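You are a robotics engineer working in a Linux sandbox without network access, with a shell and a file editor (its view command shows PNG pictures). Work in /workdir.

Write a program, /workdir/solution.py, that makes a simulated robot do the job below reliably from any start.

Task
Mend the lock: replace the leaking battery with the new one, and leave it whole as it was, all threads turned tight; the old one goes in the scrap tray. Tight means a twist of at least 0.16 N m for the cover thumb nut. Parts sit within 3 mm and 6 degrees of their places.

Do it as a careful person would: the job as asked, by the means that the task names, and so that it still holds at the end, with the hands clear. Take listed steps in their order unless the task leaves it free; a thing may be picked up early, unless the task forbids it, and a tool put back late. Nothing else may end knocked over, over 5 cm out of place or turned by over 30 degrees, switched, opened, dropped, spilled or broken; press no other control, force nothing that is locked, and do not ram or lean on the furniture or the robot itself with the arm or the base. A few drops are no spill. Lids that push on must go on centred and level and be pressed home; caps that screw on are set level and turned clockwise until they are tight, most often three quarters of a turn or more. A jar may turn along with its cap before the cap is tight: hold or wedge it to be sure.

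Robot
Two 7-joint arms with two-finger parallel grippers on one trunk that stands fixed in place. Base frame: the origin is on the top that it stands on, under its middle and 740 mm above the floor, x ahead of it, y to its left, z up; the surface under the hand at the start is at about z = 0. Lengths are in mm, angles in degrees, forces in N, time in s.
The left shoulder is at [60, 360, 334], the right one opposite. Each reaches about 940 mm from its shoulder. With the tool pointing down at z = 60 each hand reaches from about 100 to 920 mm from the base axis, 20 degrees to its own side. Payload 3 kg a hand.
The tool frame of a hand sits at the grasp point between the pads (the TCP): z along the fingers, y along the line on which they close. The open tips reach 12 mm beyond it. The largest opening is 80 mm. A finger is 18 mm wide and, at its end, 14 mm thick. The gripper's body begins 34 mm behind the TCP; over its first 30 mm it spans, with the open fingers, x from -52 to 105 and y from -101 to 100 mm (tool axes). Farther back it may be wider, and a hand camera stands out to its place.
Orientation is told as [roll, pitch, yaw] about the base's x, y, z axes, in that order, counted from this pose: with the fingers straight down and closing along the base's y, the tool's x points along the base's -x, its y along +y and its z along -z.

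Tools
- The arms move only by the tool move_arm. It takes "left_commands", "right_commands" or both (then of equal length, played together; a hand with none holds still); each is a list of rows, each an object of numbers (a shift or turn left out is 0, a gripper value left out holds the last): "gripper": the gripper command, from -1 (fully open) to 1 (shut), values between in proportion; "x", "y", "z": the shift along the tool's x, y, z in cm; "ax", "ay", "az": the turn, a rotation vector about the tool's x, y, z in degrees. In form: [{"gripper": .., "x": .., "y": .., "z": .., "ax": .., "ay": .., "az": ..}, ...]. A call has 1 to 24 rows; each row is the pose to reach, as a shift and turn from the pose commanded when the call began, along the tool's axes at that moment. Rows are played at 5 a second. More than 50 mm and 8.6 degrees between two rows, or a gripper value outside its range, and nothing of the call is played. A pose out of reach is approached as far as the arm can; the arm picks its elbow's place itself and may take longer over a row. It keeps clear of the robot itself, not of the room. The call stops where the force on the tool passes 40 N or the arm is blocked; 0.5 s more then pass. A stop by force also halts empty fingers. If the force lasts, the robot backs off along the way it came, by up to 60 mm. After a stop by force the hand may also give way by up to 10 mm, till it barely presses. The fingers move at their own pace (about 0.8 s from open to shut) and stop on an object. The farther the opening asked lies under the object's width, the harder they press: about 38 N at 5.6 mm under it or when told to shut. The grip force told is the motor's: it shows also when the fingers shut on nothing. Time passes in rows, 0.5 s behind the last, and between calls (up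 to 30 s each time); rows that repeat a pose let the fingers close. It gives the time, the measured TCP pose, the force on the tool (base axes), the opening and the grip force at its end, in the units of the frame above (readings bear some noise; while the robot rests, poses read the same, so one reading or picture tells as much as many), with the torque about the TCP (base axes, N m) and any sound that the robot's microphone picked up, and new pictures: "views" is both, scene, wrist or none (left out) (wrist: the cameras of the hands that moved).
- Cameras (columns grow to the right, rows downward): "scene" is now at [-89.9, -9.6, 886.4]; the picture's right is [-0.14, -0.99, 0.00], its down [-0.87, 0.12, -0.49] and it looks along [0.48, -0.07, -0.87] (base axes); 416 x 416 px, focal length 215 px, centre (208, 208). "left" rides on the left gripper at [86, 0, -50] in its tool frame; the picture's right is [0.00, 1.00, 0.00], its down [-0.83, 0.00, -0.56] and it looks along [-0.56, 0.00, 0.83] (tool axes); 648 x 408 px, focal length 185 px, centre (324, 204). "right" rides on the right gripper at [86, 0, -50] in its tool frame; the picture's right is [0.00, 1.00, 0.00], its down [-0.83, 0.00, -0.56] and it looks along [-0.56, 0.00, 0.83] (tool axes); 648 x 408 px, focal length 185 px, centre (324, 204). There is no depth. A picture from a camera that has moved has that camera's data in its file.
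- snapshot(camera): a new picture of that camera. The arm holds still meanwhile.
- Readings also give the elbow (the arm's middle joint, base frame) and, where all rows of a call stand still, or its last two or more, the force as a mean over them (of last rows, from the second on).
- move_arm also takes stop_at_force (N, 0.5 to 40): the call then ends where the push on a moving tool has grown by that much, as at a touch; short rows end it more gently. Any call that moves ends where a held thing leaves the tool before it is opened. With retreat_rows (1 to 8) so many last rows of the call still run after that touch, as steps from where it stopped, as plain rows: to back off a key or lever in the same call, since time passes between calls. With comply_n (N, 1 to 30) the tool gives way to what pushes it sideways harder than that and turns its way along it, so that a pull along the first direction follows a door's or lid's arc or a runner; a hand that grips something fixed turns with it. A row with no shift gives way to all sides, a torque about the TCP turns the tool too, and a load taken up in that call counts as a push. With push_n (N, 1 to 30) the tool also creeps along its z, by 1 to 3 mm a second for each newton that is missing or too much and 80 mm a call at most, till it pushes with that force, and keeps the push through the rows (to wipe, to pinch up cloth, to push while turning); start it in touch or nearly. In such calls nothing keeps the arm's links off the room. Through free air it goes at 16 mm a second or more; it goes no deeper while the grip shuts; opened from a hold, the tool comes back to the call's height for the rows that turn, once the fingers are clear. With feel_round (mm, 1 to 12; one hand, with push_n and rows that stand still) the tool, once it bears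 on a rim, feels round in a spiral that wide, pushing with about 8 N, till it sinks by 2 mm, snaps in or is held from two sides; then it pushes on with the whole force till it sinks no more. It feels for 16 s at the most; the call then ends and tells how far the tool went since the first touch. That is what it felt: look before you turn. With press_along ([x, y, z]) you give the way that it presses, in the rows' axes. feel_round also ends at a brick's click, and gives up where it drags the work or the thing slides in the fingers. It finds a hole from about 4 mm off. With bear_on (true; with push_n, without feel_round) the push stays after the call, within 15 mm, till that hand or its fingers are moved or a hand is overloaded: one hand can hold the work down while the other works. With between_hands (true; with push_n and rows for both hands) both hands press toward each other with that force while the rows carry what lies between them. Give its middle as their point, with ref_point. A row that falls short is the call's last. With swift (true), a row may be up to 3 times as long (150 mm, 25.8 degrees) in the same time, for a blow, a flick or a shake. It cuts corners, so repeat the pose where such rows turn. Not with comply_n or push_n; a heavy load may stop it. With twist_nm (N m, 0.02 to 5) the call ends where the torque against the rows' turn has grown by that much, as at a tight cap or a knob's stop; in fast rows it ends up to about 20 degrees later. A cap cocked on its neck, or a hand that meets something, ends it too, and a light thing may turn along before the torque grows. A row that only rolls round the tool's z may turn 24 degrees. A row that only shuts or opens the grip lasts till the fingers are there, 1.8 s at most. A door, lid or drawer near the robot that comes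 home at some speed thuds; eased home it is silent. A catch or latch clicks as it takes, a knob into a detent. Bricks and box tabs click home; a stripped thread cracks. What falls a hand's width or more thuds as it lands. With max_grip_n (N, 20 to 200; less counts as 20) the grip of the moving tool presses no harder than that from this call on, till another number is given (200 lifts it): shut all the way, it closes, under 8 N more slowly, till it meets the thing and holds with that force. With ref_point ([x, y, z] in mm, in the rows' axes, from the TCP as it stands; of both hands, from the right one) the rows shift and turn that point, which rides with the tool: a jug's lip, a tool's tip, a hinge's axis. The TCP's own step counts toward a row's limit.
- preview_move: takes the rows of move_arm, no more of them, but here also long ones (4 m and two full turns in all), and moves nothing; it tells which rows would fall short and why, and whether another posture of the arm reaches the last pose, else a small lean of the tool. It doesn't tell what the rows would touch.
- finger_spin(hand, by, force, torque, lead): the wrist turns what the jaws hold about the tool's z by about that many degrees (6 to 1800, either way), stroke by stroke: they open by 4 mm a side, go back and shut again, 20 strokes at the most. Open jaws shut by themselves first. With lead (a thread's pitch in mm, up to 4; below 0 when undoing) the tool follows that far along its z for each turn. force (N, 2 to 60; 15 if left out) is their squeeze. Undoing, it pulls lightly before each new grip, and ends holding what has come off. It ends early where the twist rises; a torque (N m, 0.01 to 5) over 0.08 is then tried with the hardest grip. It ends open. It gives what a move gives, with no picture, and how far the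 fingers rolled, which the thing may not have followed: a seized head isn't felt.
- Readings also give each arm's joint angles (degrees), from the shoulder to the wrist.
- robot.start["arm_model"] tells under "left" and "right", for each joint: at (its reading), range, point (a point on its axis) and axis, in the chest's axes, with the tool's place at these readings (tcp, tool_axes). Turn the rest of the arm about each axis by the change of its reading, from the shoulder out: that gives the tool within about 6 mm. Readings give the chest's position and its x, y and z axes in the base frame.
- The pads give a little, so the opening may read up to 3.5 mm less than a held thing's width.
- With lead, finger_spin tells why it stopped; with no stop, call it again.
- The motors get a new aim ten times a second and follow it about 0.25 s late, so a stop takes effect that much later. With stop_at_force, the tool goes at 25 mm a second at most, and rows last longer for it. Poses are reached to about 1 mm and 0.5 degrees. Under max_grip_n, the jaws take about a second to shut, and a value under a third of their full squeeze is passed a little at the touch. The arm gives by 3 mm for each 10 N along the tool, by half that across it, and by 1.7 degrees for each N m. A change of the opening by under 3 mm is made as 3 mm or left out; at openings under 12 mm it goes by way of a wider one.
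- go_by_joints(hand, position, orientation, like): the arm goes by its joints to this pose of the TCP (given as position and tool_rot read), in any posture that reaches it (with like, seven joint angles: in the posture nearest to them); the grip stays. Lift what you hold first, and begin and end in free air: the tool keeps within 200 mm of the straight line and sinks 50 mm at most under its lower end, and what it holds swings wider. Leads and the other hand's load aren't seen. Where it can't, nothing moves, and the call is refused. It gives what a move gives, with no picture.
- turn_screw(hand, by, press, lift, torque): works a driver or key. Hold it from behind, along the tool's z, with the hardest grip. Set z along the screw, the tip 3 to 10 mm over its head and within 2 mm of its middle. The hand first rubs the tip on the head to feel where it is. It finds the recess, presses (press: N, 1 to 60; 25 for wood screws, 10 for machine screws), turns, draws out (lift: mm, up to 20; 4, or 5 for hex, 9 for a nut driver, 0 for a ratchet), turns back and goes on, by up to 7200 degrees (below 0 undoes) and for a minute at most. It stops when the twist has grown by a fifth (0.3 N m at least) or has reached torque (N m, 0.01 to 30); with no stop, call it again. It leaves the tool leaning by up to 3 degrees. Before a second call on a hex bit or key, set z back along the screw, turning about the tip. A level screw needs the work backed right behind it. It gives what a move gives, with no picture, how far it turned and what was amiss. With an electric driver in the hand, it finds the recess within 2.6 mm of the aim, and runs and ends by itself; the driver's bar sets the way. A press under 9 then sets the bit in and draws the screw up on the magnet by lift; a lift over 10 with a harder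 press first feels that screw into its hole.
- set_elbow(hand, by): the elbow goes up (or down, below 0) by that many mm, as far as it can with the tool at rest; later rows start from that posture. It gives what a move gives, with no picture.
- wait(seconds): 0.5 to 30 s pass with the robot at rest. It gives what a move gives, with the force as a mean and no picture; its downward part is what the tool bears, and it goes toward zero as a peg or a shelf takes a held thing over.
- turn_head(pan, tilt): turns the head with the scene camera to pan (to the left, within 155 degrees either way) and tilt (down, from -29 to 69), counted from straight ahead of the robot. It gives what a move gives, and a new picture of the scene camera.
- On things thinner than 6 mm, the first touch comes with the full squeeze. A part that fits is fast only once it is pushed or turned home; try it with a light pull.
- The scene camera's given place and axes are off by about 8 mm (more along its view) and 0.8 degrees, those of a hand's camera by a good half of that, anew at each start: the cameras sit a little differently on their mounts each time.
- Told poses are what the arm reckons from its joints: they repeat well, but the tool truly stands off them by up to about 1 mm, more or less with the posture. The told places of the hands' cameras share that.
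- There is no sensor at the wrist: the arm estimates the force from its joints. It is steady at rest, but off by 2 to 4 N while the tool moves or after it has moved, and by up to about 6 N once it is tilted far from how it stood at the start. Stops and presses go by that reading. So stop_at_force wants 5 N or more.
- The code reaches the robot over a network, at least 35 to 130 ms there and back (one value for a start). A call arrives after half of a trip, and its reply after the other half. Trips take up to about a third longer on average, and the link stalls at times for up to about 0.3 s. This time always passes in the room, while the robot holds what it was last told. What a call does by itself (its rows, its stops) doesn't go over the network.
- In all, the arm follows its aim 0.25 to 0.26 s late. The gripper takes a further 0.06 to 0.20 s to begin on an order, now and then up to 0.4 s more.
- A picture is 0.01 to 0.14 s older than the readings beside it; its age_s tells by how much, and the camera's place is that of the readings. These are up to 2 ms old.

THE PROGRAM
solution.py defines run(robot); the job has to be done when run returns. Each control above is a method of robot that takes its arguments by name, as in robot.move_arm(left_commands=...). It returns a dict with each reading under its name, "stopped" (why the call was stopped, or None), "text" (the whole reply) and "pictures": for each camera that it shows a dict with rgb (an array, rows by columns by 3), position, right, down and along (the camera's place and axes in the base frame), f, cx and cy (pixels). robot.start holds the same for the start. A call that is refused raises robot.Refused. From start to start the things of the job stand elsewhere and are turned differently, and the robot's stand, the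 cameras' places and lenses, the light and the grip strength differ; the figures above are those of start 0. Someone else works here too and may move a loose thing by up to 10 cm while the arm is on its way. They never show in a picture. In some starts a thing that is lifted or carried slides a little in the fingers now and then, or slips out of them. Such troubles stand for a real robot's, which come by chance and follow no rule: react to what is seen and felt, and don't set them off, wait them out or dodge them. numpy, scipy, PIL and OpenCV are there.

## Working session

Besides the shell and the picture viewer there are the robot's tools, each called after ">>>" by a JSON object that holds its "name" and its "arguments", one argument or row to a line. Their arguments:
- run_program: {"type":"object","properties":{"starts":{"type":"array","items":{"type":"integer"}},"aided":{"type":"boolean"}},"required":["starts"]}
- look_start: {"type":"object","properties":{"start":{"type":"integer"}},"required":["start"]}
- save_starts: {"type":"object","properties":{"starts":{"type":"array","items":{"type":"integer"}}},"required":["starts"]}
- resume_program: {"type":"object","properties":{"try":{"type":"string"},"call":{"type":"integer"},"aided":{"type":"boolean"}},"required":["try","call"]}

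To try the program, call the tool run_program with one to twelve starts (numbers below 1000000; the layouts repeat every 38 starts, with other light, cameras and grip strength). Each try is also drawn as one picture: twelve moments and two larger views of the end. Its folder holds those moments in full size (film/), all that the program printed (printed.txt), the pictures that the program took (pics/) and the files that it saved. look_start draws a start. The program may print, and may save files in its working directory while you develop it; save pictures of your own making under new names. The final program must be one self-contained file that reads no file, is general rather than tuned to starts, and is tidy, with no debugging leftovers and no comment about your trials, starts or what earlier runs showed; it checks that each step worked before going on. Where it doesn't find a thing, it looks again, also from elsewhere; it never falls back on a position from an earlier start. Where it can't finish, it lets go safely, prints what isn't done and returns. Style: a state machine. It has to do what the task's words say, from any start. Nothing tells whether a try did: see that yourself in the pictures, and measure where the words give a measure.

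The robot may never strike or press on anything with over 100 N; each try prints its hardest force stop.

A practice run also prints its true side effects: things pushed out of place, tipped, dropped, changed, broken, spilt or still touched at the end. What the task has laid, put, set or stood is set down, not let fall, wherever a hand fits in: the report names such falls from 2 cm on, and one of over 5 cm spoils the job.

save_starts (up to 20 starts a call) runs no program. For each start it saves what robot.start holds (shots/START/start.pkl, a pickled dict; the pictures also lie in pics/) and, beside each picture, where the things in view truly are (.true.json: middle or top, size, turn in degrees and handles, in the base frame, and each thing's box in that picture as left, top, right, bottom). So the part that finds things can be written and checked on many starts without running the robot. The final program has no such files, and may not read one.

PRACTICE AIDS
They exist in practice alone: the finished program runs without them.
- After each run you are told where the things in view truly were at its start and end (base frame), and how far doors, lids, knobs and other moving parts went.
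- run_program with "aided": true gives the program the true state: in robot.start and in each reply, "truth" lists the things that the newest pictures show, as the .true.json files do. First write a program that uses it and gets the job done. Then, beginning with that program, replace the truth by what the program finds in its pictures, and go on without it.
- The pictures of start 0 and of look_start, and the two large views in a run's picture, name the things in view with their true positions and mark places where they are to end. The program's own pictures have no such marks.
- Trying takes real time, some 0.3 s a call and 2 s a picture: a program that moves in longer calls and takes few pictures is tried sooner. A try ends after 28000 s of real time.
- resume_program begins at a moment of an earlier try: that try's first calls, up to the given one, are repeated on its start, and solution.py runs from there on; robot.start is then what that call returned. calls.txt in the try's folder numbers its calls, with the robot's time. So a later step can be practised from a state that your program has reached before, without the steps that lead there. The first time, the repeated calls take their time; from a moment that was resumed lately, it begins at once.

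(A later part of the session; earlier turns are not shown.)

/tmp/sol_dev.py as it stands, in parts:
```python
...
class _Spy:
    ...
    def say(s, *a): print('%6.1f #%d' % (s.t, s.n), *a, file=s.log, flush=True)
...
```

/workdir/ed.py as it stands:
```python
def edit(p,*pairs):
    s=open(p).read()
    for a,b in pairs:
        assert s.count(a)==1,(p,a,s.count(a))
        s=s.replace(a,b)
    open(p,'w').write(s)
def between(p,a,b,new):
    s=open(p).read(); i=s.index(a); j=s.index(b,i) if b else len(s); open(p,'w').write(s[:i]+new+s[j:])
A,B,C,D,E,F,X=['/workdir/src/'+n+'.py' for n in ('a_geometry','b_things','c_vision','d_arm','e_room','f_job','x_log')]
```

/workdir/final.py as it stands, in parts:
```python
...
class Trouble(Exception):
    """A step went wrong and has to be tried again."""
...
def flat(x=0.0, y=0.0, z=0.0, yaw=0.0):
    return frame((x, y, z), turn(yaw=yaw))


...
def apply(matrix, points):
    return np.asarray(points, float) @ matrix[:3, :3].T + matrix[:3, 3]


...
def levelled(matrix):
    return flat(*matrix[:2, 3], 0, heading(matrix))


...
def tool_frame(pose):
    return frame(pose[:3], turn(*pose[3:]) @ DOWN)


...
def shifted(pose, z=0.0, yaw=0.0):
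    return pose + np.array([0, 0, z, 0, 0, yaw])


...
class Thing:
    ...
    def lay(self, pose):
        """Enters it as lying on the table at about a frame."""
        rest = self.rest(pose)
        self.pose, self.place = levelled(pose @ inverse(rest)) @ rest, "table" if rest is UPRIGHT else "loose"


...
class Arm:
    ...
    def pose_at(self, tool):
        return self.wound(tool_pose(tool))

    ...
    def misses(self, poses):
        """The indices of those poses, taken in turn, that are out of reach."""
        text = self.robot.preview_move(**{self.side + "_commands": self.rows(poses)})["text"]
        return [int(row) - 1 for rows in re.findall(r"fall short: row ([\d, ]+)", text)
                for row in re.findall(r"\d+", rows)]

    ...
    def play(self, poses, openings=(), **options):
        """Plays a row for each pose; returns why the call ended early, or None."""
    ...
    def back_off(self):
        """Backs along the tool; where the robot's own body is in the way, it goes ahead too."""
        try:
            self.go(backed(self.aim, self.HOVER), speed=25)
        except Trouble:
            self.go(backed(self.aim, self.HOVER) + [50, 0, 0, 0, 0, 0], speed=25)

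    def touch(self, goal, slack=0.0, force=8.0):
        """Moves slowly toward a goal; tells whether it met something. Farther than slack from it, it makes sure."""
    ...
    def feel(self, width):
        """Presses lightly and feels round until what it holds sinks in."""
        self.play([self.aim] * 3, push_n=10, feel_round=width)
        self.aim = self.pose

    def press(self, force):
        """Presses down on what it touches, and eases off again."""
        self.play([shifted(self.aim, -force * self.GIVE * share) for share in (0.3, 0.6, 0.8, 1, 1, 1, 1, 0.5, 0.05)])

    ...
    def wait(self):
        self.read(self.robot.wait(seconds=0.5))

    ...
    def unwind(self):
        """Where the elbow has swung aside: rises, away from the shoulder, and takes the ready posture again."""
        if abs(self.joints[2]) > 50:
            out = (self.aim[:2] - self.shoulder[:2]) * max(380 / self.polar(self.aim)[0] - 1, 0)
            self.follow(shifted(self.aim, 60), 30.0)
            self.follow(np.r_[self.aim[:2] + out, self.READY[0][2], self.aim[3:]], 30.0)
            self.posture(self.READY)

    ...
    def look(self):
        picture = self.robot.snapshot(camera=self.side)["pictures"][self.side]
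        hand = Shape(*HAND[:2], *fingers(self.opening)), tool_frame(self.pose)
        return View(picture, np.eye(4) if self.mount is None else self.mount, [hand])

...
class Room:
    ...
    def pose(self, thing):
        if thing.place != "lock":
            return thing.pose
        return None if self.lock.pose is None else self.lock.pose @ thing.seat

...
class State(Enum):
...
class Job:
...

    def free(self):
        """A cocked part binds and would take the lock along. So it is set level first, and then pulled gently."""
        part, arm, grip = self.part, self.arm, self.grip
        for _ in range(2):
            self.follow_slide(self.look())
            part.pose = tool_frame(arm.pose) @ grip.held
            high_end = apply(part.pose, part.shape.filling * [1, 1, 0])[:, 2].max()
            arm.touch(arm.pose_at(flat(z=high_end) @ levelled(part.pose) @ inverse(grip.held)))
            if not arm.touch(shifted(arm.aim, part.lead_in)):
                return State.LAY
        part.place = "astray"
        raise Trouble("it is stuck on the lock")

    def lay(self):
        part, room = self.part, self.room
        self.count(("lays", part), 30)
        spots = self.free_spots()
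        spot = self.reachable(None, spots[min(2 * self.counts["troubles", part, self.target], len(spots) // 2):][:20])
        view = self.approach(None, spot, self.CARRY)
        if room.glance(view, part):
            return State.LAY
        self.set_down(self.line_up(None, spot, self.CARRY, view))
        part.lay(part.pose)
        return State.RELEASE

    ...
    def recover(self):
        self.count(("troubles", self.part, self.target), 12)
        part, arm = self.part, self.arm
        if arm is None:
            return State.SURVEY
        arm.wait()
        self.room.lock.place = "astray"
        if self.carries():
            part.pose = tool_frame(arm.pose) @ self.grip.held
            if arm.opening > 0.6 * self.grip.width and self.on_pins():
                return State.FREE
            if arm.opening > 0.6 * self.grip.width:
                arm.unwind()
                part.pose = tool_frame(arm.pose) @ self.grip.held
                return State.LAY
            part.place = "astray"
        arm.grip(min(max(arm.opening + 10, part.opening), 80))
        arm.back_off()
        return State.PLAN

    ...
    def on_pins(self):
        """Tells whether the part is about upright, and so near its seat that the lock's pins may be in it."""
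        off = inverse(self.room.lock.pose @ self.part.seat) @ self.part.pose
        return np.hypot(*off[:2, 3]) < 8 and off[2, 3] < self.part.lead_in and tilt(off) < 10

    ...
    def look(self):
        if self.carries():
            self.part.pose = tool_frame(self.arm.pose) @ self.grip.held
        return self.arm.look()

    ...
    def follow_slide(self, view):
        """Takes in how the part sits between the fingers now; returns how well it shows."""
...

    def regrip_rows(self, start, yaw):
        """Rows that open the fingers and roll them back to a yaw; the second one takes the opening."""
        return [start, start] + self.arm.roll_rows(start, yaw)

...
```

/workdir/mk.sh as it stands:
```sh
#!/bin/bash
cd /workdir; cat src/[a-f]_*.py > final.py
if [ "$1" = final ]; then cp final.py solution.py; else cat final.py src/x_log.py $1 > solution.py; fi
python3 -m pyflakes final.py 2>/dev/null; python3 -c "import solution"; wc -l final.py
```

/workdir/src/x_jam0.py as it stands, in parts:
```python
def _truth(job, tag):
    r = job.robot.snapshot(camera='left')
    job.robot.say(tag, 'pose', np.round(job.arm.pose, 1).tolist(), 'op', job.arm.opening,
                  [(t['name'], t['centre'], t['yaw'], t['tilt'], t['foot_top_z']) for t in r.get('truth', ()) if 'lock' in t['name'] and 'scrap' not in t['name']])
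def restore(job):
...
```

```bash
cd /workdir; d=$(ls -d runs/*_start131 | tail -1); cut -c1-300 $d/log.txt; cut -c1-420 $d/full.txt | grep wait
```

```text
 621.2 #3 p4 z0 pose [204.8, -99.7, 78.1, 0.0, 2.9, -57.8] op 57.8 [('door lock', [206.0, -101.0, 48.0], -58.0, 0, [0.0, 96.0]), ('lock cover', [206.0, -101.0, 63.0], -58.0, 3, [37.0, 89.0])]
 623.1 #6 p6 z1 pose [204.7, -99.8, 78.2, -0.1, 4.8, -57.9] op 57.8 [('door lock', [206.0, -101.0, 48.0], -58.0, 0, [0.0, 96.0]), ('lock cover', [205.0, -101.0, 63.0], -58.0, 3, [37.0, 89.0])]
 624.9 #9 p8 z2 pose [204.6, -99.9, 78.4, -0.3, 6.6, -57.9] op 57.8 [('door lock', [206.0, -101.0, 48.0], -58.0, 0, [0.0, 96.0]), ('lock cover', [205.0, -101.0, 64.0], -58.0, 3, [38.0, 90.0])]
 626.8 #12 p10 z4 pose [204.7, -99.6, 79.1, -0.2, 8.7, -57.9] op 57.8 [('door lock', [206.0, -101.0, 48.0], -58.0, 0, [0.0, 96.0]), ('lock cover', [205.0, -101.0, 64.0], -58.0, 4, [38.0, 91.0])]
 628.6 #15 p12 z6 pose [204.5, -99.3, 79.9, 0.0, 10.7, -57.9] op 57.8 [('door lock', [206.0, -101.0, 48.0], -58.0, 0, [0.0, 96.0]), ('lock cover', [205.0, -101.0, 65.0], -58.0, 4, [38.0, 91.0])]
 630.5 #18 p13 z8 pose [204.0, -98.6, 80.5, -0.1, 12.0, -58.1] op 57.8 [('door lock', [206.0, -100.0, 48.0], -58.0, 0, [0.0, 96.0]), ('lock cover', [205.0, -100.0, 65.0], -58.0, 4, [38.0, 92.0])]
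 632.4 #21 p13 z12 pose [204.2, -98.6, 83.2, -0.1, 12.2, -58.4] op 57.8 [('door lock', [206.0, -100.0, 50.0], -58.0, 0, [1.0, 98.0]), ('lock cover', [205.0, -100.0, 68.0], -58.0, 4, [41.0, 95.0])]
 634.2 #24 p13 z16 pose [204.6, -98.7, 87.5, -0.1, 12.2, -58.4] op 57.8 [('door lock', [205.0, -100.0, 53.0], -59.0, 0, [4.0, 102.0]), ('lock cover', [205.0, -100.0, 72.0], -58.0, 4, [45.0, 99.0])]
2 621.2 wait {'seconds': 0.5} 0 [[204.8, -99.7, 78.1], [0.0, 2.9, -57.8], [0.8, -1.9, -4.1], 57.8, 30.6, [54.8, 18.8, 16.0, 138.5, -10.2, 26.6, 21.6], [-0.08, 0.02, 0.43]] 
5 623.1 wait {'seconds': 0.5} 0 [[204.7, -99.8, 78.2], [-0.1, 4.8, -57.9], [3.5, -2.7, -5.9], 57.8, 31.0, [54.2, 19.3, 16.8, 137.2, -8.9, 29.2, 20.4], [-0.14, 0.04, 0.31]] 
8 624.9 wait {'seconds': 0.5} 0 [[204.6, -99.9, 78.4], [-0.3, 6.6, -57.9], [1.9, -4.4, -6.7], 57.8, 30.8, [53.7, 19.7, 17.3, 136.0, -7.8, 31.7, 19.3], [-0.01, 0.12, 0.31]] 
11 626.8 wait {'seconds': 0.5} 0 [[204.7, -99.6, 79.1], [-0.2, 8.7, -57.9], [4.1, -5.9, -11.1], 57.8, 30.8, [53.3, 20.3, 17.7, 134.6, -7.0, 34.8, 18.5], [0.06, 0.0, 0.35]] 
14 628.6 wait {'seconds': 0.5} 0 [[204.5, -99.3, 79.9], [0.0, 10.7, -57.9], [2.6, -5.7, -14.6], 57.8, 30.9, [53.1, 20.8, 17.9, 133.2, -6.4, 37.6, 18.1], [-0.03, 0.1, 0.38]] 
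17 630.5 wait {'seconds': 0.5} 0 [[204.0, -98.6, 80.5], [-0.1, 12.0, -58.1], [3.3, -4.8, -17.8], 57.8, 31.3, [52.9, 21.0, 18.2, 132.5, -5.9, 39.4, 17.4], [0.03, 0.23, 0.29]] 
20 632.4 wait {'seconds': 0.5} 0 [[204.2, -98.6, 83.2], [-0.1, 12.2, -58.4], [1.0, -1.8, -25.5], 57.8, 31.2, [52.8, 20.7, 18.3, 132.3, -5.8, 40.0, 17.1], [0.11, 0.24, 0.02]] 
23 634.2 wait {'seconds': 0.5} 0 [[204.6, -98.7, 87.5], [-0.1, 12.2, -58.4], [1.7, -0.9, -25.8], 57.8, 31.4, [52.6, 20.1, 18.5, 132.3, -5.5, 40.6, 16.9], [0.0, 0.23, 0.04]] 
```

```bash
cd /workdir && cat > src/x_jam1.py <<'EOF'
def RESUME(job):
    restore(job)
    def go():
        arm = job.arm; s = arm.aim * [1, 1, 1, 0, 0, 1]; R = flat(yaw=s[5])[:3, :3]
        for dx, dy in ((0, 0), (1.5, 0), (1.5, 1.5), (1.5, -1.5), (0, 2), (0, -2), (-1.5, 0), (3, 0)):
            p = s + np.r_[R @ [dx, dy, 0], 0, 0, 0]
            arm.play([shifted(p, z) for z in (3, 6, 6, 6, 3, 0, -3, -5, -5)]); _truth(job, 'd %s %s' % (dx, dy))
            if arm.pose[2] < 75: break
        return State.DONE
    job.survey = go
EOF
./mk.sh "src/x_jam0.py src/x_jam1.py"
```

```text
1775 final.py
```

>>> {"name": "resume_program", "arguments": {
  "try": "045_start131",
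  "call": 378,
  "aided": true
}}

```text
start 131: the program ran to its end; ended at 639 s after 16 calls; force stops 0; side effects: lock cover is still touched; picture: runs/051_start131/film.png
truly, at the start (base frame, mm): door lock middle [206.0, -102.0, 48.0], turned -57.0 degrees; new battery middle [315.0, -344.0, 16.0], turned -67.0 degrees; lock cover middle [206.0, -102.0, 55.0], turned -57.0 degrees; door lever middle [263.0, -96.0, 95.0], turned -57.0 degrees; lock scrap top [297.0, 187.0, 4.0], turned -96.0 degrees; leaflet middle [566.0, -46.0, 133.0], turned -93.0 degrees; parts board middle [263.0, -360.0, 4.0], turned -97.0 degrees; scrap tray middle [297.0, 187.0, 15.0], turned -96.0 degrees
truly, at the end (base frame, mm): door lock middle [206.0, -100.0, 48.0], turned -58.0 degrees; lock cover middle [205.0, -100.0, 63.0], turned -58.0 degrees; thumb turn middle [425.0, 211.0, 11.0], turned 27.0 degrees; door lever middle [332.0, 41.0, 21.0], turned -57.0 degrees; leaking battery middle [298.0, 186.0, 13.0], turned -96.0 degrees; lock scrap top [297.0, 187.0, 4.0], turned -96.0 degrees; parts board middle [263.0, -360.0, 4.0], turned -97.0 degrees; scrap tray middle [297.0, 187.0, 15.0], turned -96.0 degrees; leaflet middle [566.0, -46.0, 133.0], turned -93.0 degrees
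t 638.7 calls 16 pics 8
```

```bash
cd /workdir; d=$(ls -d runs/*_start131 | tail -1); cut -c1-300 $d/log.txt; cut -c1-420 $d/full.txt | grep move_arm
```

```text
 621.8 #2 d 0 0 pose [204.7, -99.5, 78.0, 0.1, -0.4, -57.9] op 57.8 [('door lock', [206.0, -101.0, 48.0], -58.0, 0, [0.0, 96.0]), ('lock cover', [206.0, -101.0, 63.0], -58.0, 3, [37.0, 89.0])]
 624.2 #4 d 1.5 0 pose [204.7, -99.6, 78.1, 0.1, -0.3, -57.9] op 57.8 [('door lock', [206.0, -101.0, 48.0], -58.0, 0, [0.0, 96.0]), ('lock cover', [206.0, -101.0, 63.0], -58.0, 3, [37.0, 89.0])]
 626.6 #6 d 1.5 1.5 pose [205.3, -99.2, 77.9, -0.1, -0.3, -57.9] op 57.8 [('door lock', [206.0, -101.0, 48.0], -58.0, 0, [0.0, 96.0]), ('lock cover', [206.0, -101.0, 63.0], -58.0, 3, [37.0, 89.0])]
 629.0 #8 d 1.5 -1.5 pose [204.9, -99.5, 77.9, 0.3, -0.2, -58.0] op 57.8 [('door lock', [206.0, -101.0, 48.0], -58.0, 0, [0.0, 96.0]), ('lock cover', [206.0, -101.0, 63.0], -58.0, 3, [37.0, 89.0])]
 631.4 #10 d 0 2 pose [205.6, -98.7, 77.9, 0.0, -0.1, -58.1] op 57.8 [('door lock', [207.0, -100.0, 48.0], -58.0, 0, [0.0, 96.0]), ('lock cover', [206.0, -100.0, 63.0], -58.0, 3, [37.0, 89.0])]
 633.9 #12 d 0 -2 pose [204.4, -99.2, 78.1, 0.3, 0.0, -58.0] op 57.8 [('door lock', [206.0, -101.0, 48.0], -58.0, 0, [0.0, 96.0]), ('lock cover', [206.0, -101.0, 63.0], -58.0, 3, [37.0, 89.0])]
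 636.3 #14 d -1.5 0 pose [204.4, -98.3, 78.2, 0.2, 0.0, -58.0] op 57.8 [('door lock', [206.0, -100.0, 48.0], -58.0, 0, [0.0, 96.0]), ('lock cover', [205.0, -100.0, 63.0], -58.0, 3, [37.0, 89.0])]
 638.7 #16 d 3 0 pose [204.4, -98.4, 78.1, 0.2, 0.1, -58.0] op 57.8 [('door lock', [206.0, -100.0, 48.0], -58.0, 0, [0.0, 96.0]), ('lock cover', [205.0, -100.0, 63.0], -58.0, 3, [37.0, 89.0])]
1 621.8 move_arm {} 9 [[204.7, -99.5, 78.0], [0.1, -0.4, -57.9], [-1.0, 1.9, 9.4], 57.8, 31.5, [56.0, 18.2, 14.7, 140.6, -12.7, 21.9, 23.8], [0.29, 0.12, 0.02]] 
3 624.2 move_arm {} 9 [[204.7, -99.6, 78.1], [0.1, -0.3, -57.9], [-4.2, 8.5, 9.8], 57.8, 30.6, [56.0, 18.2, 14.7, 140.5, -12.7, 22.1, 23.8], [0.24, 0.21, 0.09]] 
5 626.6 move_arm {} 9 [[205.3, -99.2, 77.9], [-0.1, -0.3, -57.9], [-8.3, 6.4, 9.7], 57.8, 31.0, [55.6, 18.2, 15.0, 140.5, -12.3, 22.0, 23.4], [0.32, 0.3, 0.18]] 
7 629.0 move_arm {} 9 [[204.9, -99.5, 77.9], [0.3, -0.2, -58.0], [-3.3, 10.2, 10.1], 57.8, 31.3, [55.9, 18.2, 14.8, 140.4, -12.8, 22.4, 23.9], [0.26, -0.01, 0.13]] 
9 631.4 move_arm {} 9 [[205.6, -98.7, 77.9], [0.0, -0.1, -58.1], [-5.7, 4.7, 8.3], 57.8, 30.7, [55.4, 18.2, 15.2, 140.5, -12.4, 22.3, 23.3], [0.35, 0.26, 0.03]] 
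11 633.9 move_arm {} 9 [[204.4, -99.2, 78.1], [0.3, 0.0, -58.0], [1.8, 10.0, 9.3], 57.8, 30.7, [55.8, 18.2, 14.9, 140.3, -12.9, 22.7, 24.0], [0.46, 0.31, -0.01]] 
13 636.3 move_arm {} 9 [[204.4, -98.3, 78.2], [0.2, 0.0, -58.0], [1.3, 3.3, 9.0], 57.8, 31.3, [55.5, 18.1, 15.2, 140.5, -12.7, 22.6, 23.7], [0.44, 0.17, -0.02]] 
15 638.7 move_arm {} 9 [[204.4, -98.4, 78.1], [0.2, 0.1, -58.0], [-5.4, 13.9, 10.4], 57.8, 31.0, [55.5, 18.2, 15.2, 140.4, -12.8, 22.7, 23.8], [0.25, 0.07, 0.1]] 
```

```bash
cd /workdir && cat > src/x_jam1.py <<'EOF'
def RESUME(job):
    restore(job)
    def go():
        arm, part, grip = job.arm, job.part, job.grip
        job.follow_slide(job.look())
        pose = tool_frame(arm.pose) @ grip.held
        low, high = sorted((pose @ flat(x) for x in (-90, 90)), key=lambda end: end[2, 3])
        goal = arm.pose_at(flat(z=low[2, 3]) @ levelled(low) @ grip.tool)
        job.robot.say('goal', goal, arm.misses([goal]))
        arm.grip(part.opening); arm.go(shifted(arm.aim, 8), shifted(goal, 12), goal, speed=10); arm.grip(0); _truth(job, 'gripped')
        for k in range(4):
            met = arm.touch(shifted(arm.aim, 8), force=10); arm.wait(); _truth(job, 'up %s' % met)
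            if met: break
        return State.DONE
    job.survey = go
EOF
./mk.sh "src/x_jam0.py src/x_jam1.py"
```

```text
1775 final.py
```

>>> {"name": "resume_program", "arguments": {
  "try": "045_start131",
  "call": 378,
  "aided": true
}}

```text
start 131: the program ran to its end; ended at 628 s after 9 calls; force stops 0; side effects: lock cover is still touched; picture: runs/052_start131/film.png
truly, at the start (base frame, mm): door lock middle [206.0, -102.0, 48.0], turned -57.0 degrees; new battery middle [315.0, -344.0, 16.0], turned -67.0 degrees; lock cover middle [206.0, -102.0, 55.0], turned -57.0 degrees; door lever middle [263.0, -96.0, 95.0], turned -57.0 degrees; lock scrap top [297.0, 187.0, 4.0], turned -96.0 degrees; leaflet middle [566.0, -46.0, 133.0], turned -93.0 degrees; parts board middle [263.0, -360.0, 4.0], turned -97.0 degrees; scrap tray middle [297.0, 187.0, 15.0], turned -96.0 degrees
truly, at the end (base frame, mm): door lock middle [206.0, -101.0, 48.0], turned -58.0 degrees; lock cover middle [206.0, -101.0, 63.0], turned -58.0 degrees; thumb turn middle [425.0, 211.0, 11.0], turned 27.0 degrees; door lever middle [332.0, 41.0, 21.0], turned -57.0 degrees; scrap tray middle [297.0, 187.0, 15.0], turned -96.0 degrees; parts board middle [263.0, -360.0, 4.0], turned -97.0 degrees; leaflet middle [566.0, -46.0, 133.0], turned -93.0 degrees
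t 628.0 calls 9 pics 3
```

```bash
cd /workdir; d=$(ls -d runs/*_start131 | tail -1); cut -c1-300 $d/log.txt; cut -c1-420 $d/full.txt | grep -v snapshot
```

```text
   0.0 #1    held p1 0.98 d -1.5 -0.8 a-2.6 op 57.8 ERR -2.8 -0.3 7.7 y0.0 tilt 3
   0.0 #2 goal [158.23530097 -25.17771933  70.04339706   0.           0.
 -58.00455647] []
 625.8 #6 gripped pose [158.1, -25.4, 69.9, 0.0, 0.1, -58.0] op 57.8 [('door lock', [206.0, -101.0, 48.0], -58.0, 0, [0.0, 96.0]), ('lock cover', [206.0, -101.0, 63.0], -58.0, 3, [37.0, 89.0])]
 626.9 #7    touch z70.1
 628.0 #9 up True pose [158.2, -25.4, 70.1, 0.0, 0.2, -57.9] op 57.8 [('door lock', [206.0, -101.0, 48.0], -58.0, 0, [0.0, 96.0]), ('lock cover', [206.0, -101.0, 63.0], -58.0, 3, [37.0, 89.0])]
2 0 preview_move {} 1 [None, None, None, None, None, None, None] every row is in reach
3 621.0 move_arm {} 1 [[204.6, -99.6, 78.1], [0.1, -1.0, -58.0], [0.8, -2.8, -0.4], 73.9, 0.1, [56.4, 18.1, 14.3, 140.9, -13.1, 21.0, 24.2], [0.25, 0.07, -0.06]] 
4 623.9 move_arm {} 12 [[158.0, -25.4, 70.4], [0.0, 0.1, -58.0], [-0.1, -3.6, -0.2], 73.9, 0.1, [56.5, 10.8, 16.4, 155.6, -12.1, 14.5, 26.4], [0.12, -0.07, 0.11]] 
5 625.8 move_arm {} 1 [[158.1, -25.4, 69.9], [0.0, 0.1, -58.0], [1.3, -2.1, -0.7], 57.8, 30.9, [56.6, 10.9, 16.4, 155.5, -12.2, 14.4, 26.5], [0.19, 0.18, 0.03]] 
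7 626.9 move_arm {'stop_at_force': 10} 3 [[158.3, -25.3, 70.1], [0.0, 0.2, -57.9], [2.7, -0.5, -0.9], 57.8, 31.3, [56.4, 10.9, 16.5, 155.5, -12.1, 14.5, 26.4], [0.11, 0.34, 0.16]] stopped in row 3 (left hand): the force on the tool changed by as much as was asked; the commanded pose now lies on the row's line, as far along as the tool got
8 628.0 wait {'seconds': 0.5} 0 [[158.2, -25.4, 70.1], [0.0, 0.2, -57.9], [2.7, -0.1, -0.6], 57.8, 30.7, [56.4, 10.9, 16.5, 155.5, -12.1, 14.5, 26.5], [0.13, 0.11, 0.28]] 
```

```bash
cd /workdir && cat > src/x_jam1.py <<'EOF'
def RESUME(job):
    restore(job)
    def go():
        arm, part, grip = job.arm, job.part, job.grip
        job.follow_slide(job.look())
        pose = tool_frame(arm.pose) @ grip.held
        low, high = sorted((pose @ flat(x) for x in (-100, 100)), key=lambda end: end[2, 3])
        goal = arm.pose_at(flat(z=high[2, 3]) @ levelled(high) @ grip.tool)
        job.robot.say('goal', goal, arm.misses([goal]))
        arm.grip(part.opening); arm.go(shifted(arm.aim, 8), shifted(goal, 8), goal, speed=10); arm.grip(0); _truth(job, 'gripped')
        z0 = arm.pose[2]
        for f in (15, 25, 34):
            arm.press(f); _truth(job, 'press %s' % f)
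        s = arm.aim
        arm.feel(3); _truth(job, 'felt')
        arm.wait(); arm.play([arm.aim] * 3, push_n=25, feel_round=3); _truth(job, 'felt hard')
        return State.DONE
    job.survey = go
EOF
./mk.sh "src/x_jam0.py src/x_jam1.py"
```

```text
1775 final.py
```

>>> {"name": "resume_program", "arguments": {
  "try": "045_start131",
  "call": 378,
  "aided": true
}}

```text
start 131: the program ran to its end; ended at 667 s after 17 calls; force stops 0; side effects: lock cover is still touched; picture: runs/053_start131/film.png
truly, at the start (base frame, mm): door lock middle [206.0, -102.0, 48.0], turned -57.0 degrees; new battery middle [315.0, -344.0, 16.0], turned -67.0 degrees; lock cover middle [206.0, -102.0, 55.0], turned -57.0 degrees; door lever middle [263.0, -96.0, 95.0], turned -57.0 degrees; lock scrap top [297.0, 187.0, 4.0], turned -96.0 degrees; leaflet middle [566.0, -46.0, 133.0], turned -93.0 degrees; parts board middle [263.0, -360.0, 4.0], turned -97.0 degrees; scrap tray middle [297.0, 187.0, 15.0], turned -96.0 degrees
truly, at the end (base frame, mm): door lock middle [207.0, -100.0, 48.0], turned -58.0 degrees; lock cover middle [207.0, -100.0, 55.0], turned -57.0 degrees; thumb turn middle [425.0, 211.0, 11.0], turned 27.0 degrees; door lever middle [332.0, 41.0, 21.0], turned -57.0 degrees; leaking battery middle [298.0, 186.0, 13.0], turned -96.0 degrees; lock scrap top [297.0, 187.0, 4.0], turned -96.0 degrees; parts board middle [263.0, -360.0, 4.0], turned -97.0 degrees; leaflet middle [566.0, -46.0, 133.0], turned -93.0 degrees; scrap tray middle [297.0, 187.0, 15.0], turned -96.0 degrees
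t 667.0 calls 17 pics 7
```

```bash
cd /workdir; d=$(ls -d runs/*_start131 | tail -1); cut -c1-300 $d/log.txt; cut -c1-420 $d/full.txt | grep -v snapshot
```

```text
   0.0 #1    held p1 0.98 d -1.5 -0.8 a-2.6 op 57.8 ERR -2.8 -0.3 7.7 y0.0 tilt 3
   0.0 #2 goal [ 258.70784118 -185.99585086   81.99451419    0.            0.
  -58.00455623] []
 626.0 #6 gripped pose [258.6, -185.4, 82.0, 0.0, -0.1, -57.9] op 57.8 [('door lock', [206.0, -101.0, 48.0], -58.0, 0, [0.0, 96.0]), ('lock cover', [206.0, -101.0, 63.0], -58.0, 3, [37.0, 90.0])]
 628.5 #8 press 15 pose [258.5, -185.5, 82.0, 0.0, -0.2, -57.9] op 57.8 [('door lock', [206.0, -101.0, 48.0], -58.0, 0, [0.0, 96.0]), ('lock cover', [206.0, -101.0, 63.0], -58.0, 3, [37.0, 90.0])]
 631.6 #10 press 25 pose [258.8, -185.7, 81.7, 0.0, -0.5, -57.9] op 57.8 [('door lock', [206.0, -101.0, 48.0], -58.0, 0, [0.0, 96.0]), ('lock cover', [206.0, -101.0, 65.0], -58.0, 2, [42.0, 88.0])]
 634.1 #12 press 34 pose [258.9, -185.8, 80.6, 0.0, -0.5, -57.9] op 57.8 [('door lock', [206.0, -101.0, 48.0], -58.0, 0, [0.0, 96.0]), ('lock cover', [206.0, -101.0, 66.0], -58.0, 1, [46.0, 87.0])]
 652.1 #13    FEEL [259.9, -186.4, 67.2]
 652.1 #14 felt pose [259.9, -186.4, 67.2, 0.2, 0.9, -57.8] op 57.8 [('door lock', [206.0, -100.0, 48.0], -58.0, 0, [0.0, 96.0]), ('lock cover', [205.0, -101.0, 55.0], -58.0, 0, [37.0, 73.0])]
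 667.0 #17 felt hard pose [262.4, -186.9, 65.1, 0.1, 1.1, -57.3] op 57.8 [('door lock', [207.0, -100.0, 48.0], -58.0, 0, [0.0, 96.0]), ('lock cover', [207.0, -100.0, 55.0], -57.0, 0, [37.0, 73.0])]
2 0 preview_move {} 1 [None, None, None, None, None, None, None] every row is in reach
3 621.0 move_arm {} 1 [[204.6, -99.7, 78.1], [0.1, -1.0, -58.0], [0.1, -2.4, -0.5], 73.9, 0.1, [56.4, 18.1, 14.3, 140.9, -13.1, 21.0, 24.2], [0.17, -0.01, 0.0]] 
4 624.2 move_arm {} 13 [[258.6, -185.4, 81.7], [0.1, -0.1, -58.0], [-1.2, -2.1, -1.6], 73.9, 0.1, [55.8, 29.1, 13.8, 120.2, -12.7, 32.0, 20.7], [0.15, 0.1, 0.06]] 
5 626.0 move_arm {} 1 [[258.6, -185.4, 82.0], [0.0, -0.1, -57.9], [-1.2, -2.0, -2.1], 57.8, 30.9, [55.7, 29.0, 13.8, 120.3, -12.7, 31.9, 20.7], [0.11, 0.06, 0.09]] 
7 628.5 move_arm {} 9 [[258.5, -185.5, 82.0], [0.0, -0.2, -57.9], [-1.2, -2.1, -1.7], 57.8, 31.2, [55.7, 29.0, 13.8, 120.3, -12.7, 31.9, 20.8], [0.13, 0.06, 0.07]] 
9 631.6 move_arm {} 9 [[258.8, -185.7, 81.7], [0.0, -0.5, -57.9], [2.5, -1.2, -1.1], 57.8, 30.6, [55.7, 29.0, 13.7, 120.5, -12.9, 31.3, 20.9], [-0.11, 0.23, -0.02]] 
11 634.1 move_arm {} 9 [[258.9, -185.8, 80.6], [0.0, -0.5, -57.9], [1.3, -2.1, -1.7], 57.8, 31.0, [55.7, 29.1, 13.8, 120.4, -13.0, 31.3, 21.0], [-0.21, -0.08, -0.13]] 
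13 652.1 move_arm {'push_n': 10, 'feel_round': 3} 3 [[259.9, -186.4, 67.2], [0.2, 0.9, -57.8], [8.0, 0.7, -1.5], 57.8, 29.9, [55.4, 31.4, 14.0, 118.8, -13.7, 32.3, 21.4], [-0.18, -0.07, 0.32]] the left tool went since the first touch: [0.6, 0.1, -0.3]
15 653.2 wait {'seconds': 0.5} 0 [[259.9, -186.4, 67.2], [0.2, 0.9, -57.8], [8.0, 1.4, 1.1], 57.8, 29.9, [55.4, 31.4, 14.0, 118.8, -13.7, 32.3, 21.4], [0.22, 0.4, 0.07]] 
16 667.0 move_arm {'push_n': 25, 'feel_round': 3} 3 [[262.4, -186.9, 65.1], [0.1, 1.1, -57.3], [-0.3, 0.1, 0.9], 57.8, 29.2, [55.1, 31.9, 14.1, 118.3, -13.8, 32.4, 21.7], [0.31, 0.02, 0.02]] the left tool went since the first touch: [2.7, -0.5, -2.1] | stopped in row 3 (left hand): it sank and bears again, or is held from two sides; the commanded pose is now the measured one
```

```bash
cd /workdir && python3 - <<'EOF'
from ed import *
between(F,"    def free(self):","    def lay(self):",'''    def free(self):
        """Pulls gently, for a cocked part binds on its pins and would take the lock along."""
        part, arm = self.part, self.arm
        if not arm.touch(shifted(arm.aim, part.lead_in), force=12):
            return State.LAY
        self.follow_slide(self.look())
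        part.pose, part.place = tool_frame(arm.pose) @ self.grip.held, "astray"
        if part is self.room.cover:
            self.press_level()
        raise Trouble("it was wedged on the lock")

''')
edit(F,('''    def regrip_rows(self, start, yaw):
''','''    def press_level(self):
        """Takes the cocked cover by its high end and presses that down."""
        part, arm = self.part, self.arm
        ends = apply(part.pose, part.grip[:3, 3] + [[-100, 0, 0], [100, 0, 0]])
        goal = np.r_[max(ends, key=lambda end: end[2]), 0, 0, arm.aim[5]]
        arm.grip(part.opening)
        arm.go(shifted(arm.aim, 8), shifted(goal, 8), goal, speed=10)
        arm.grip(0)
        arm.touch(shifted(goal, -part.lead_in), force=28)

    def regrip_rows(self, start, yaw):
'''),
('''            part.pose = tool_frame(arm.pose) @ self.grip.held
            if arm.opening > 0.6 * self.grip.width and self.on_pins():
                return State.FREE
            if arm.opening > 0.6 * self.grip.width:
                arm.unwind()
                part.pose = tool_frame(arm.pose) @ self.grip.held
                return State.LAY
            part.place = "astray"
''','''            part.pose = tool_frame(arm.pose) @ self.grip.held
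            if arm.opening <= 0.6 * self.grip.width:
                part.place = "astray"
            elif self.on_pins():
                return State.FREE
            else:
                arm.unwind()
                part.pose = tool_frame(arm.pose) @ self.grip.held
                return State.LAY
'''))
EOF
cat > src/x_jam1.py <<'EOF'
def RESUME(job):
    restore(job); room = job.room
    job.survey = job.recover
    pl = job.press_level
    def press_level(): pl(); _truth(job, 'levelled')
    job.press_level = press_level
    nm = room.next_move
    room.next_move = lambda: (None, 'lock') if room.cover.place == 'lock' and room.cover.fast else nm()
EOF
./mk.sh "src/x_jam0.py src/x_jam1.py"
```

```text
1784 final.py
```

>>> {"name": "resume_program", "arguments": {
  "try": "045_start131",
  "call": 378,
  "aided": true
}}

```text
start 131: the program ran to its end; ended at 698 s after 57 calls; force stops 0; side effects: none; picture: runs/054_start131/film.png
truly, at the start (base frame, mm): door lock middle [206.0, -102.0, 48.0], turned -57.0 degrees; new battery middle [315.0, -344.0, 16.0], turned -67.0 degrees; lock cover middle [206.0, -102.0, 55.0], turned -57.0 degrees; door lever middle [263.0, -96.0, 95.0], turned -57.0 degrees; lock scrap top [297.0, 187.0, 4.0], turned -96.0 degrees; leaflet middle [566.0, -46.0, 133.0], turned -93.0 degrees; parts board middle [263.0, -360.0, 4.0], turned -97.0 degrees; scrap tray middle [297.0, 187.0, 15.0], turned -96.0 degrees
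truly, at the end (base frame, mm): door lock middle [206.0, -101.0, 48.0], turned -58.0 degrees; lock cover middle [206.0, -101.0, 55.0], turned -58.0 degrees; thumb turn middle [425.0, 211.0, 11.0], turned 27.0 degrees; door lever middle [332.0, 41.0, 21.0], turned -57.0 degrees; leaking battery middle [298.0, 186.0, 13.0], turned -96.0 degrees; lock scrap top [297.0, 187.0, 4.0], turned -96.0 degrees
FREE (cover): it was wedged on the lock
The lock is whole with its new battery, and the old one lies in the scrap tray.
t 697.9 calls 57 pics 12
```

```bash
cd /workdir; d=$(ls -d runs/*_start131 | tail -1); cut -c1-300 $d/log.txt; cut -c1-420 $d/full.txt | grep -v snapshot | head -14
```

```text
   0.0 #0 RECOVER cover l
 620.5 #1 FREE cover l
 621.6 #2    touch z78.1
 621.6 #3    held p1 0.98 d -1.5 -0.8 a-2.6 op 57.8 ERR -2.6 0.6 7.8 y0.0 tilt 3
 633.0 #9    touch z67.5
 633.0 #10 levelled pose [257.7, -184.3, 67.5, 0.0, 0.0, -58.0] op 57.8 [('door lock', [206.0, -101.0, 48.0], -58.0, 0, [0.0, 96.0]), ('lock cover', [205.0, -100.0, 55.0], -58.0, 0, [37.0, 73.0])]
 633.0 #10    TROUBLE it was wedged on the lock
 633.0 #10 RECOVER cover l
 636.6 #13 FIND lock l
 646.9 #24    recog p5 3 lock (207.0 -100.2 0.0 y-58.1 t0.0) 0.79 3.8s
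 646.9 #24    settle lock table t0 ERR -0.2 1.3 0.0 y-0.1 tilt 0
 646.9 #24 FIND cover l
 660.2 #35    recog p8 3 cover (205.9 -99.8 36.8 y-58.4 t0.3) 0.9 7.5s
 660.2 #35    settle cover lock t0 ERR 0.3 0.9 -0.2 y-0.4 tilt 0
 660.2 #35 REACH cover l
 670.2 #38    refit p9 lock 0.91 moved (1.5 -0.6 0.0 y-0.0 t0.0) ERR 1.4 0.7 0.0 y-0.1 tilt 0
 670.2 #38    refit p9 cover 0.99 moved (-2.5 -0.4 0.0 y-0.3 t0.0) ERR 0.2 0.5 0.0 y-0.4 tilt 0
 670.2 #38 GRASP cover l
 675.8 #41 LIFT cover l
 675.8 #42    held p10 0.95 d 3.6 -0.2 a0.0 op 57.8 ERR 2.7 -0.1 0.1 y0.0 tilt 0
 677.7 #43 SEAT cover l
 679.5 #46    held p11 0.98 d -0.1 -0.1 a0.1 op 57.8 ERR -1.1 0.5 0.4 y0.0 tilt 0
 680.8 #47    goal [209.2, -104.9, 67.3, 0.0, 0.0, -58.1]
 684.2 #49    touch z83.3
 688.3 #50    FEEL [207.7, -103.4, 67.2]
 688.3 #50 FASTEN cover l
 688.3 #50 RELEASE cover l
 691.0 #53    refit p12 lock 0.89 moved (-0.0 0.2 0.0 y-0.0 t0.0) ERR 1.3 0.9 0.0 y-0.1 tilt 0
 691.0 #53    refit p12 cover 0.98 moved (-1.2 0.0 0.0 y-0.1 t0.0) ERR 0.1 0.9 -0.0 y-0.3 tilt 0
1 620.5 wait {'seconds': 0.5} 0 [[204.6, -99.5, 78.0], [0.1, -1.0, -58.0], [0.9, -2.1, -3.1], 57.8, 31.4, [56.4, 18.1, 14.3, 140.9, -13.1, 21.0, 24.2], [0.24, 0.03, 0.06]] 
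2 621.6 move_arm {'stop_at_force': 12} 9 [[204.5, -99.2, 78.1], [0.1, -1.0, -58.0], [-0.3, -0.7, -3.9], 57.8, 31.0, [56.3, 18.0, 14.4, 141.0, -13.1, 21.1, 24.1], [0.2, 0.1, 0.08]] stopped in row 3 (left hand): the force on the tool changed by as much as was asked; the commanded pose now lies on the row's line, as far along as the tool got
4 623.1 move_arm {} 1 [[204.6, -99.6, 78.4], [0.1, -1.0, -58.0], [0.2, -1.2, -1.0], 73.9, 0.1, [56.2, 18.0, 14.4, 140.9, -13.1, 21.1, 24.1], [0.08, 0.19, 0.02]] 
5 626.1 move_arm {} 12 [[257.3, -183.7, 82.0], [0.1, 0.0, -58.0], [0.5, -1.4, 1.3], 73.9, 0.1, [55.7, 28.8, 13.9, 120.6, -12.7, 32.0, 20.7], [0.1, 0.11, 0.14]] 
6 627.9 move_arm {} 1 [[257.4, -183.7, 82.1], [0.1, 0.0, -58.0], [0.9, -1.6, 2.0], 57.8, 30.7, [55.7, 28.8, 13.9, 120.6, -12.7, 31.9, 20.8], [0.11, 0.17, 0.16]] 
7 629.4 move_arm {'stop_at_force': 28} 9 [[257.8, -184.0, 80.9], [0.0, -0.4, -58.0], [1.1, -1.5, -0.2], 57.8, 30.9, [55.7, 28.8, 13.8, 120.8, -13.0, 31.3, 20.9], [-0.08, -0.05, 0.01]] stopped in row 5 (left hand): the force on the tool changed by as much as was asked; the commanded pose now lies on the row's line, as far along as the tool got
8 631.5 move_arm {'stop_at_force': 28} 8 [[257.8, -184.7, 68.0], [0.1, -0.3, -58.0], [-0.6, -1.8, 1.0], 57.8, 31.5, [56.1, 30.7, 13.3, 120.2, -13.7, 30.3, 21.5], [0.58, 0.28, 0.13]] stopped in row 8 (left hand): the force on the tool changed by as much as was asked; the commanded pose now lies on the row's line, as far along as the tool got
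9 633.0 move_arm {'stop_at_force': 28} 5 [[257.7, -184.3, 67.5], [0.0, 0.0, -58.0], [-0.8, 1.2, 2.8], 57.8, 30.9, [56.0, 30.7, 13.4, 120.1, -13.6, 30.5, 21.3], [0.28, -0.07, 0.25]] stopped in row 5 (left hand): the force on the tool changed by as much as was asked; the commanded pose now lies on the row's line, as far along as the tool got
11 634.1 wait {'seconds': 0.5} 0 [[257.6, -184.5, 67.5], [0.0, -0.1, -58.1], [0.2, -0.9, 0.0], 57.8, 31.3, [56.0, 30.8, 13.4, 120.1, -13.6, 30.4, 21.3], [-0.07, -0.14, 0.23]] 
12 635.1 move_arm {} 1 [[257.8, -184.3, 67.4], [0.0, -0.1, -58.1], [0.1, -1.8, -1.0], 73.9, 0.0, [56.0, 30.8, 13.4, 120.1, -13.6, 30.4, 21.3], [0.22, 0.01, 0.11]] 
13 636.6 move_arm {} 5 [[257.4, -184.2, 137.4], [0.0, -0.1, -58.0], [0.5, -3.1, -1.1], 73.9, 0.1, [53.7, 22.2, 16.4, 121.1, -10.0, 37.8, 18.9], [0.27, 0.02, -0.16]] 
14 636.6 preview_move {} 8 [None, None, None, None, None, None, None] every row is in reach
15 638.9 move_arm {} 8 [[207.3, -161.7, 169.9], [-0.1, -0.2, -19.4], [0.0, -2.5, -1.7], 79.9, 0.0, [61.1, 12.8, 13.1, 128.8, -4.9, 38.6, 58.3], [0.26, -0.05, -0.13]] 
17 638.9 preview_move {} 8 [None, None, None, None, None, None, None] every row is in reach
```

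```bash
cd /workdir && cat > src/x_jam1.py <<'EOF'
def RESUME(job):
    restore(job); room = job.room
    def first():
        job.arm.grip(74); job.arm.back_off(); room.cover.pose, room.cover.place = flat(206, -101, 40, -58), 'astray'
        return State.PLAN
    job.survey = first
    pl = job.press_level
    def press_level(): pl(); _truth(job, 'levelled')
    job.press_level = press_level
    nm = room.next_move
    room.next_move = lambda: (None, 'lock') if room.cover.place == 'lock' else nm()
EOF
./mk.sh "src/x_jam0.py src/x_jam1.py"
```

```text
1784 final.py
```

>>> {"name": "resume_program", "arguments": {
  "try": "045_start131",
  "call": 378,
  "aided": true
}}

```text
start 131: the program ran to its end; ended at 704 s after 59 calls; force stops 0; side effects: none; picture: runs/055_start131/film.png
truly, at the start (base frame, mm): door lock middle [206.0, -102.0, 48.0], turned -57.0 degrees; new battery middle [315.0, -344.0, 16.0], turned -67.0 degrees; lock cover middle [206.0, -102.0, 55.0], turned -57.0 degrees; door lever middle [263.0, -96.0, 95.0], turned -57.0 degrees; lock scrap top [297.0, 187.0, 4.0], turned -96.0 degrees; leaflet middle [566.0, -46.0, 133.0], turned -93.0 degrees; parts board middle [263.0, -360.0, 4.0], turned -97.0 degrees; scrap tray middle [297.0, 187.0, 15.0], turned -96.0 degrees
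truly, at the end (base frame, mm): door lock middle [206.0, -101.0, 48.0], turned -58.0 degrees; lock cover middle [205.0, -100.0, 55.0], turned -58.0 degrees; thumb turn middle [425.0, 211.0, 11.0], turned 27.0 degrees; door lever middle [332.0, 41.0, 21.0], turned -57.0 degrees; leaking battery middle [298.0, 186.0, 13.0], turned -96.0 degrees; lock scrap top [297.0, 187.0, 4.0], turned -96.0 degrees
FREE (cover): it was wedged on the lock
The lock is whole with its new battery, and the old one lies in the scrap tray.
t 703.8 calls 59 pics 13
```

```bash
cd /workdir; d=$(ls -d runs/*_start131 | tail -1); cut -c1-300 $d/log.txt; cat > src/x_jam1.py <<'EOF'
def RESUME(job):
    restore(job); room = job.room
    def first():
        job.arm.touch(shifted(job.arm.aim, -49), slack=8)
        raise Trouble('forced: it does not go into its place')
    job.survey = first
    nm = room.next_move
    room.next_move = lambda: (None, 'lock') if room.cover.place == 'lock' else nm()
EOF
./mk.sh "src/x_jam0.py src/x_jam1.py"
```

```text
 621.9 #2 FIND cover l
 632.1 #13    recog p3 3 cover (206.8 -101.4 45.3 y-58.0 t3.6) 0.93 7.3s
 632.1 #13    settle cover loose t4 ERR 0.7 0.5 8.3 y-0.0 tilt 3
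 632.1 #13 REACH cover l
 632.1 #14    grip c33 [206, -100, 76, 0, -4, -58] rest t0
 647.6 #18    refit p4 cover 1.00 moved (-0.3 -0.2 0.0 y-0.1 t0.0) ERR 0.4 0.3 8.3 y-0.1 tilt 3
 647.6 #18 GRASP cover l
 653.2 #21 LIFT cover l
 653.2 #22    held p5 0.98 d -0.1 -0.0 a0.2 op 58.1 ERR 0.2 -0.1 8.4 y-0.3 tilt 3
 653.2 #22 FREE cover l
 655.0 #23    touch z75.9
 655.0 #24    held p6 0.98 d -0.1 -0.1 a0.1 op 57.8 ERR -0.1 -0.1 8.5 y-0.2 tilt 3
 666.2 #30    touch z67.8
 666.2 #31 levelled pose [258.1, -184.5, 67.8, 0.1, -0.2, -58.2] op 57.8 [('door lock', [206.0, -101.0, 48.0], -58.0, 0, [0.0, 96.0]), ('lock cover', [206.0, -100.0, 55.0], -58.0, 0, [37.0, 73.0])]
 666.2 #31    TROUBLE it was wedged on the lock
 666.2 #31 RECOVER cover l
 670.4 #34 FIND lock l
 680.6 #45    recog p10 3 lock (207.2 -100.1 0.0 y-58.0 t0.0) 0.78 2.7s
 680.6 #45    settle lock table t0 ERR -0.1 1.5 0.0 y-0.0 tilt 0
 680.6 #45 FIND cover l
 692.7 #56    recog p13 3 cover (206.0 -99.4 36.9 y-58.3 t0.2) 0.87 5.1s
 692.7 #56    settle cover lock t0 ERR -0.0 1.2 -0.1 y-0.3 tilt 0
1784 final.py
```

>>> {"name": "resume_program", "arguments": {
  "try": "045_start131",
  "call": 373,
  "aided": true
}}

```text
start 131: the program ran to its end; ended at 669 s after 57 calls; force stops 0; side effects: none; picture: runs/056_start131/film.png
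truly, at the start (base frame, mm): door lock middle [206.0, -102.0, 48.0], turned -57.0 degrees; new battery middle [315.0, -344.0, 16.0], turned -67.0 degrees; lock cover middle [206.0, -102.0, 55.0], turned -57.0 degrees; door lever middle [263.0, -96.0, 95.0], turned -57.0 degrees; lock scrap top [297.0, 187.0, 4.0], turned -96.0 degrees; leaflet middle [566.0, -46.0, 133.0], turned -93.0 degrees; parts board middle [263.0, -360.0, 4.0], turned -97.0 degrees; scrap tray middle [297.0, 187.0, 15.0], turned -96.0 degrees
truly, at the end (base frame, mm): door lock middle [207.0, -101.0, 48.0], turned -58.0 degrees; lock cover middle [208.0, -101.0, 55.0], turned -58.0 degrees; thumb turn middle [425.0, 211.0, 11.0], turned 27.0 degrees; door lever middle [332.0, 41.0, 21.0], turned -57.0 degrees; leaking battery middle [298.0, 186.0, 13.0], turned -96.0 degrees; lock scrap top [297.0, 187.0, 4.0], turned -96.0 degrees
SURVEY (cover): forced: it does not go into its place
The lock is whole with its new battery, and the old one lies in the scrap tray.
t 668.5 calls 57 pics 9
```

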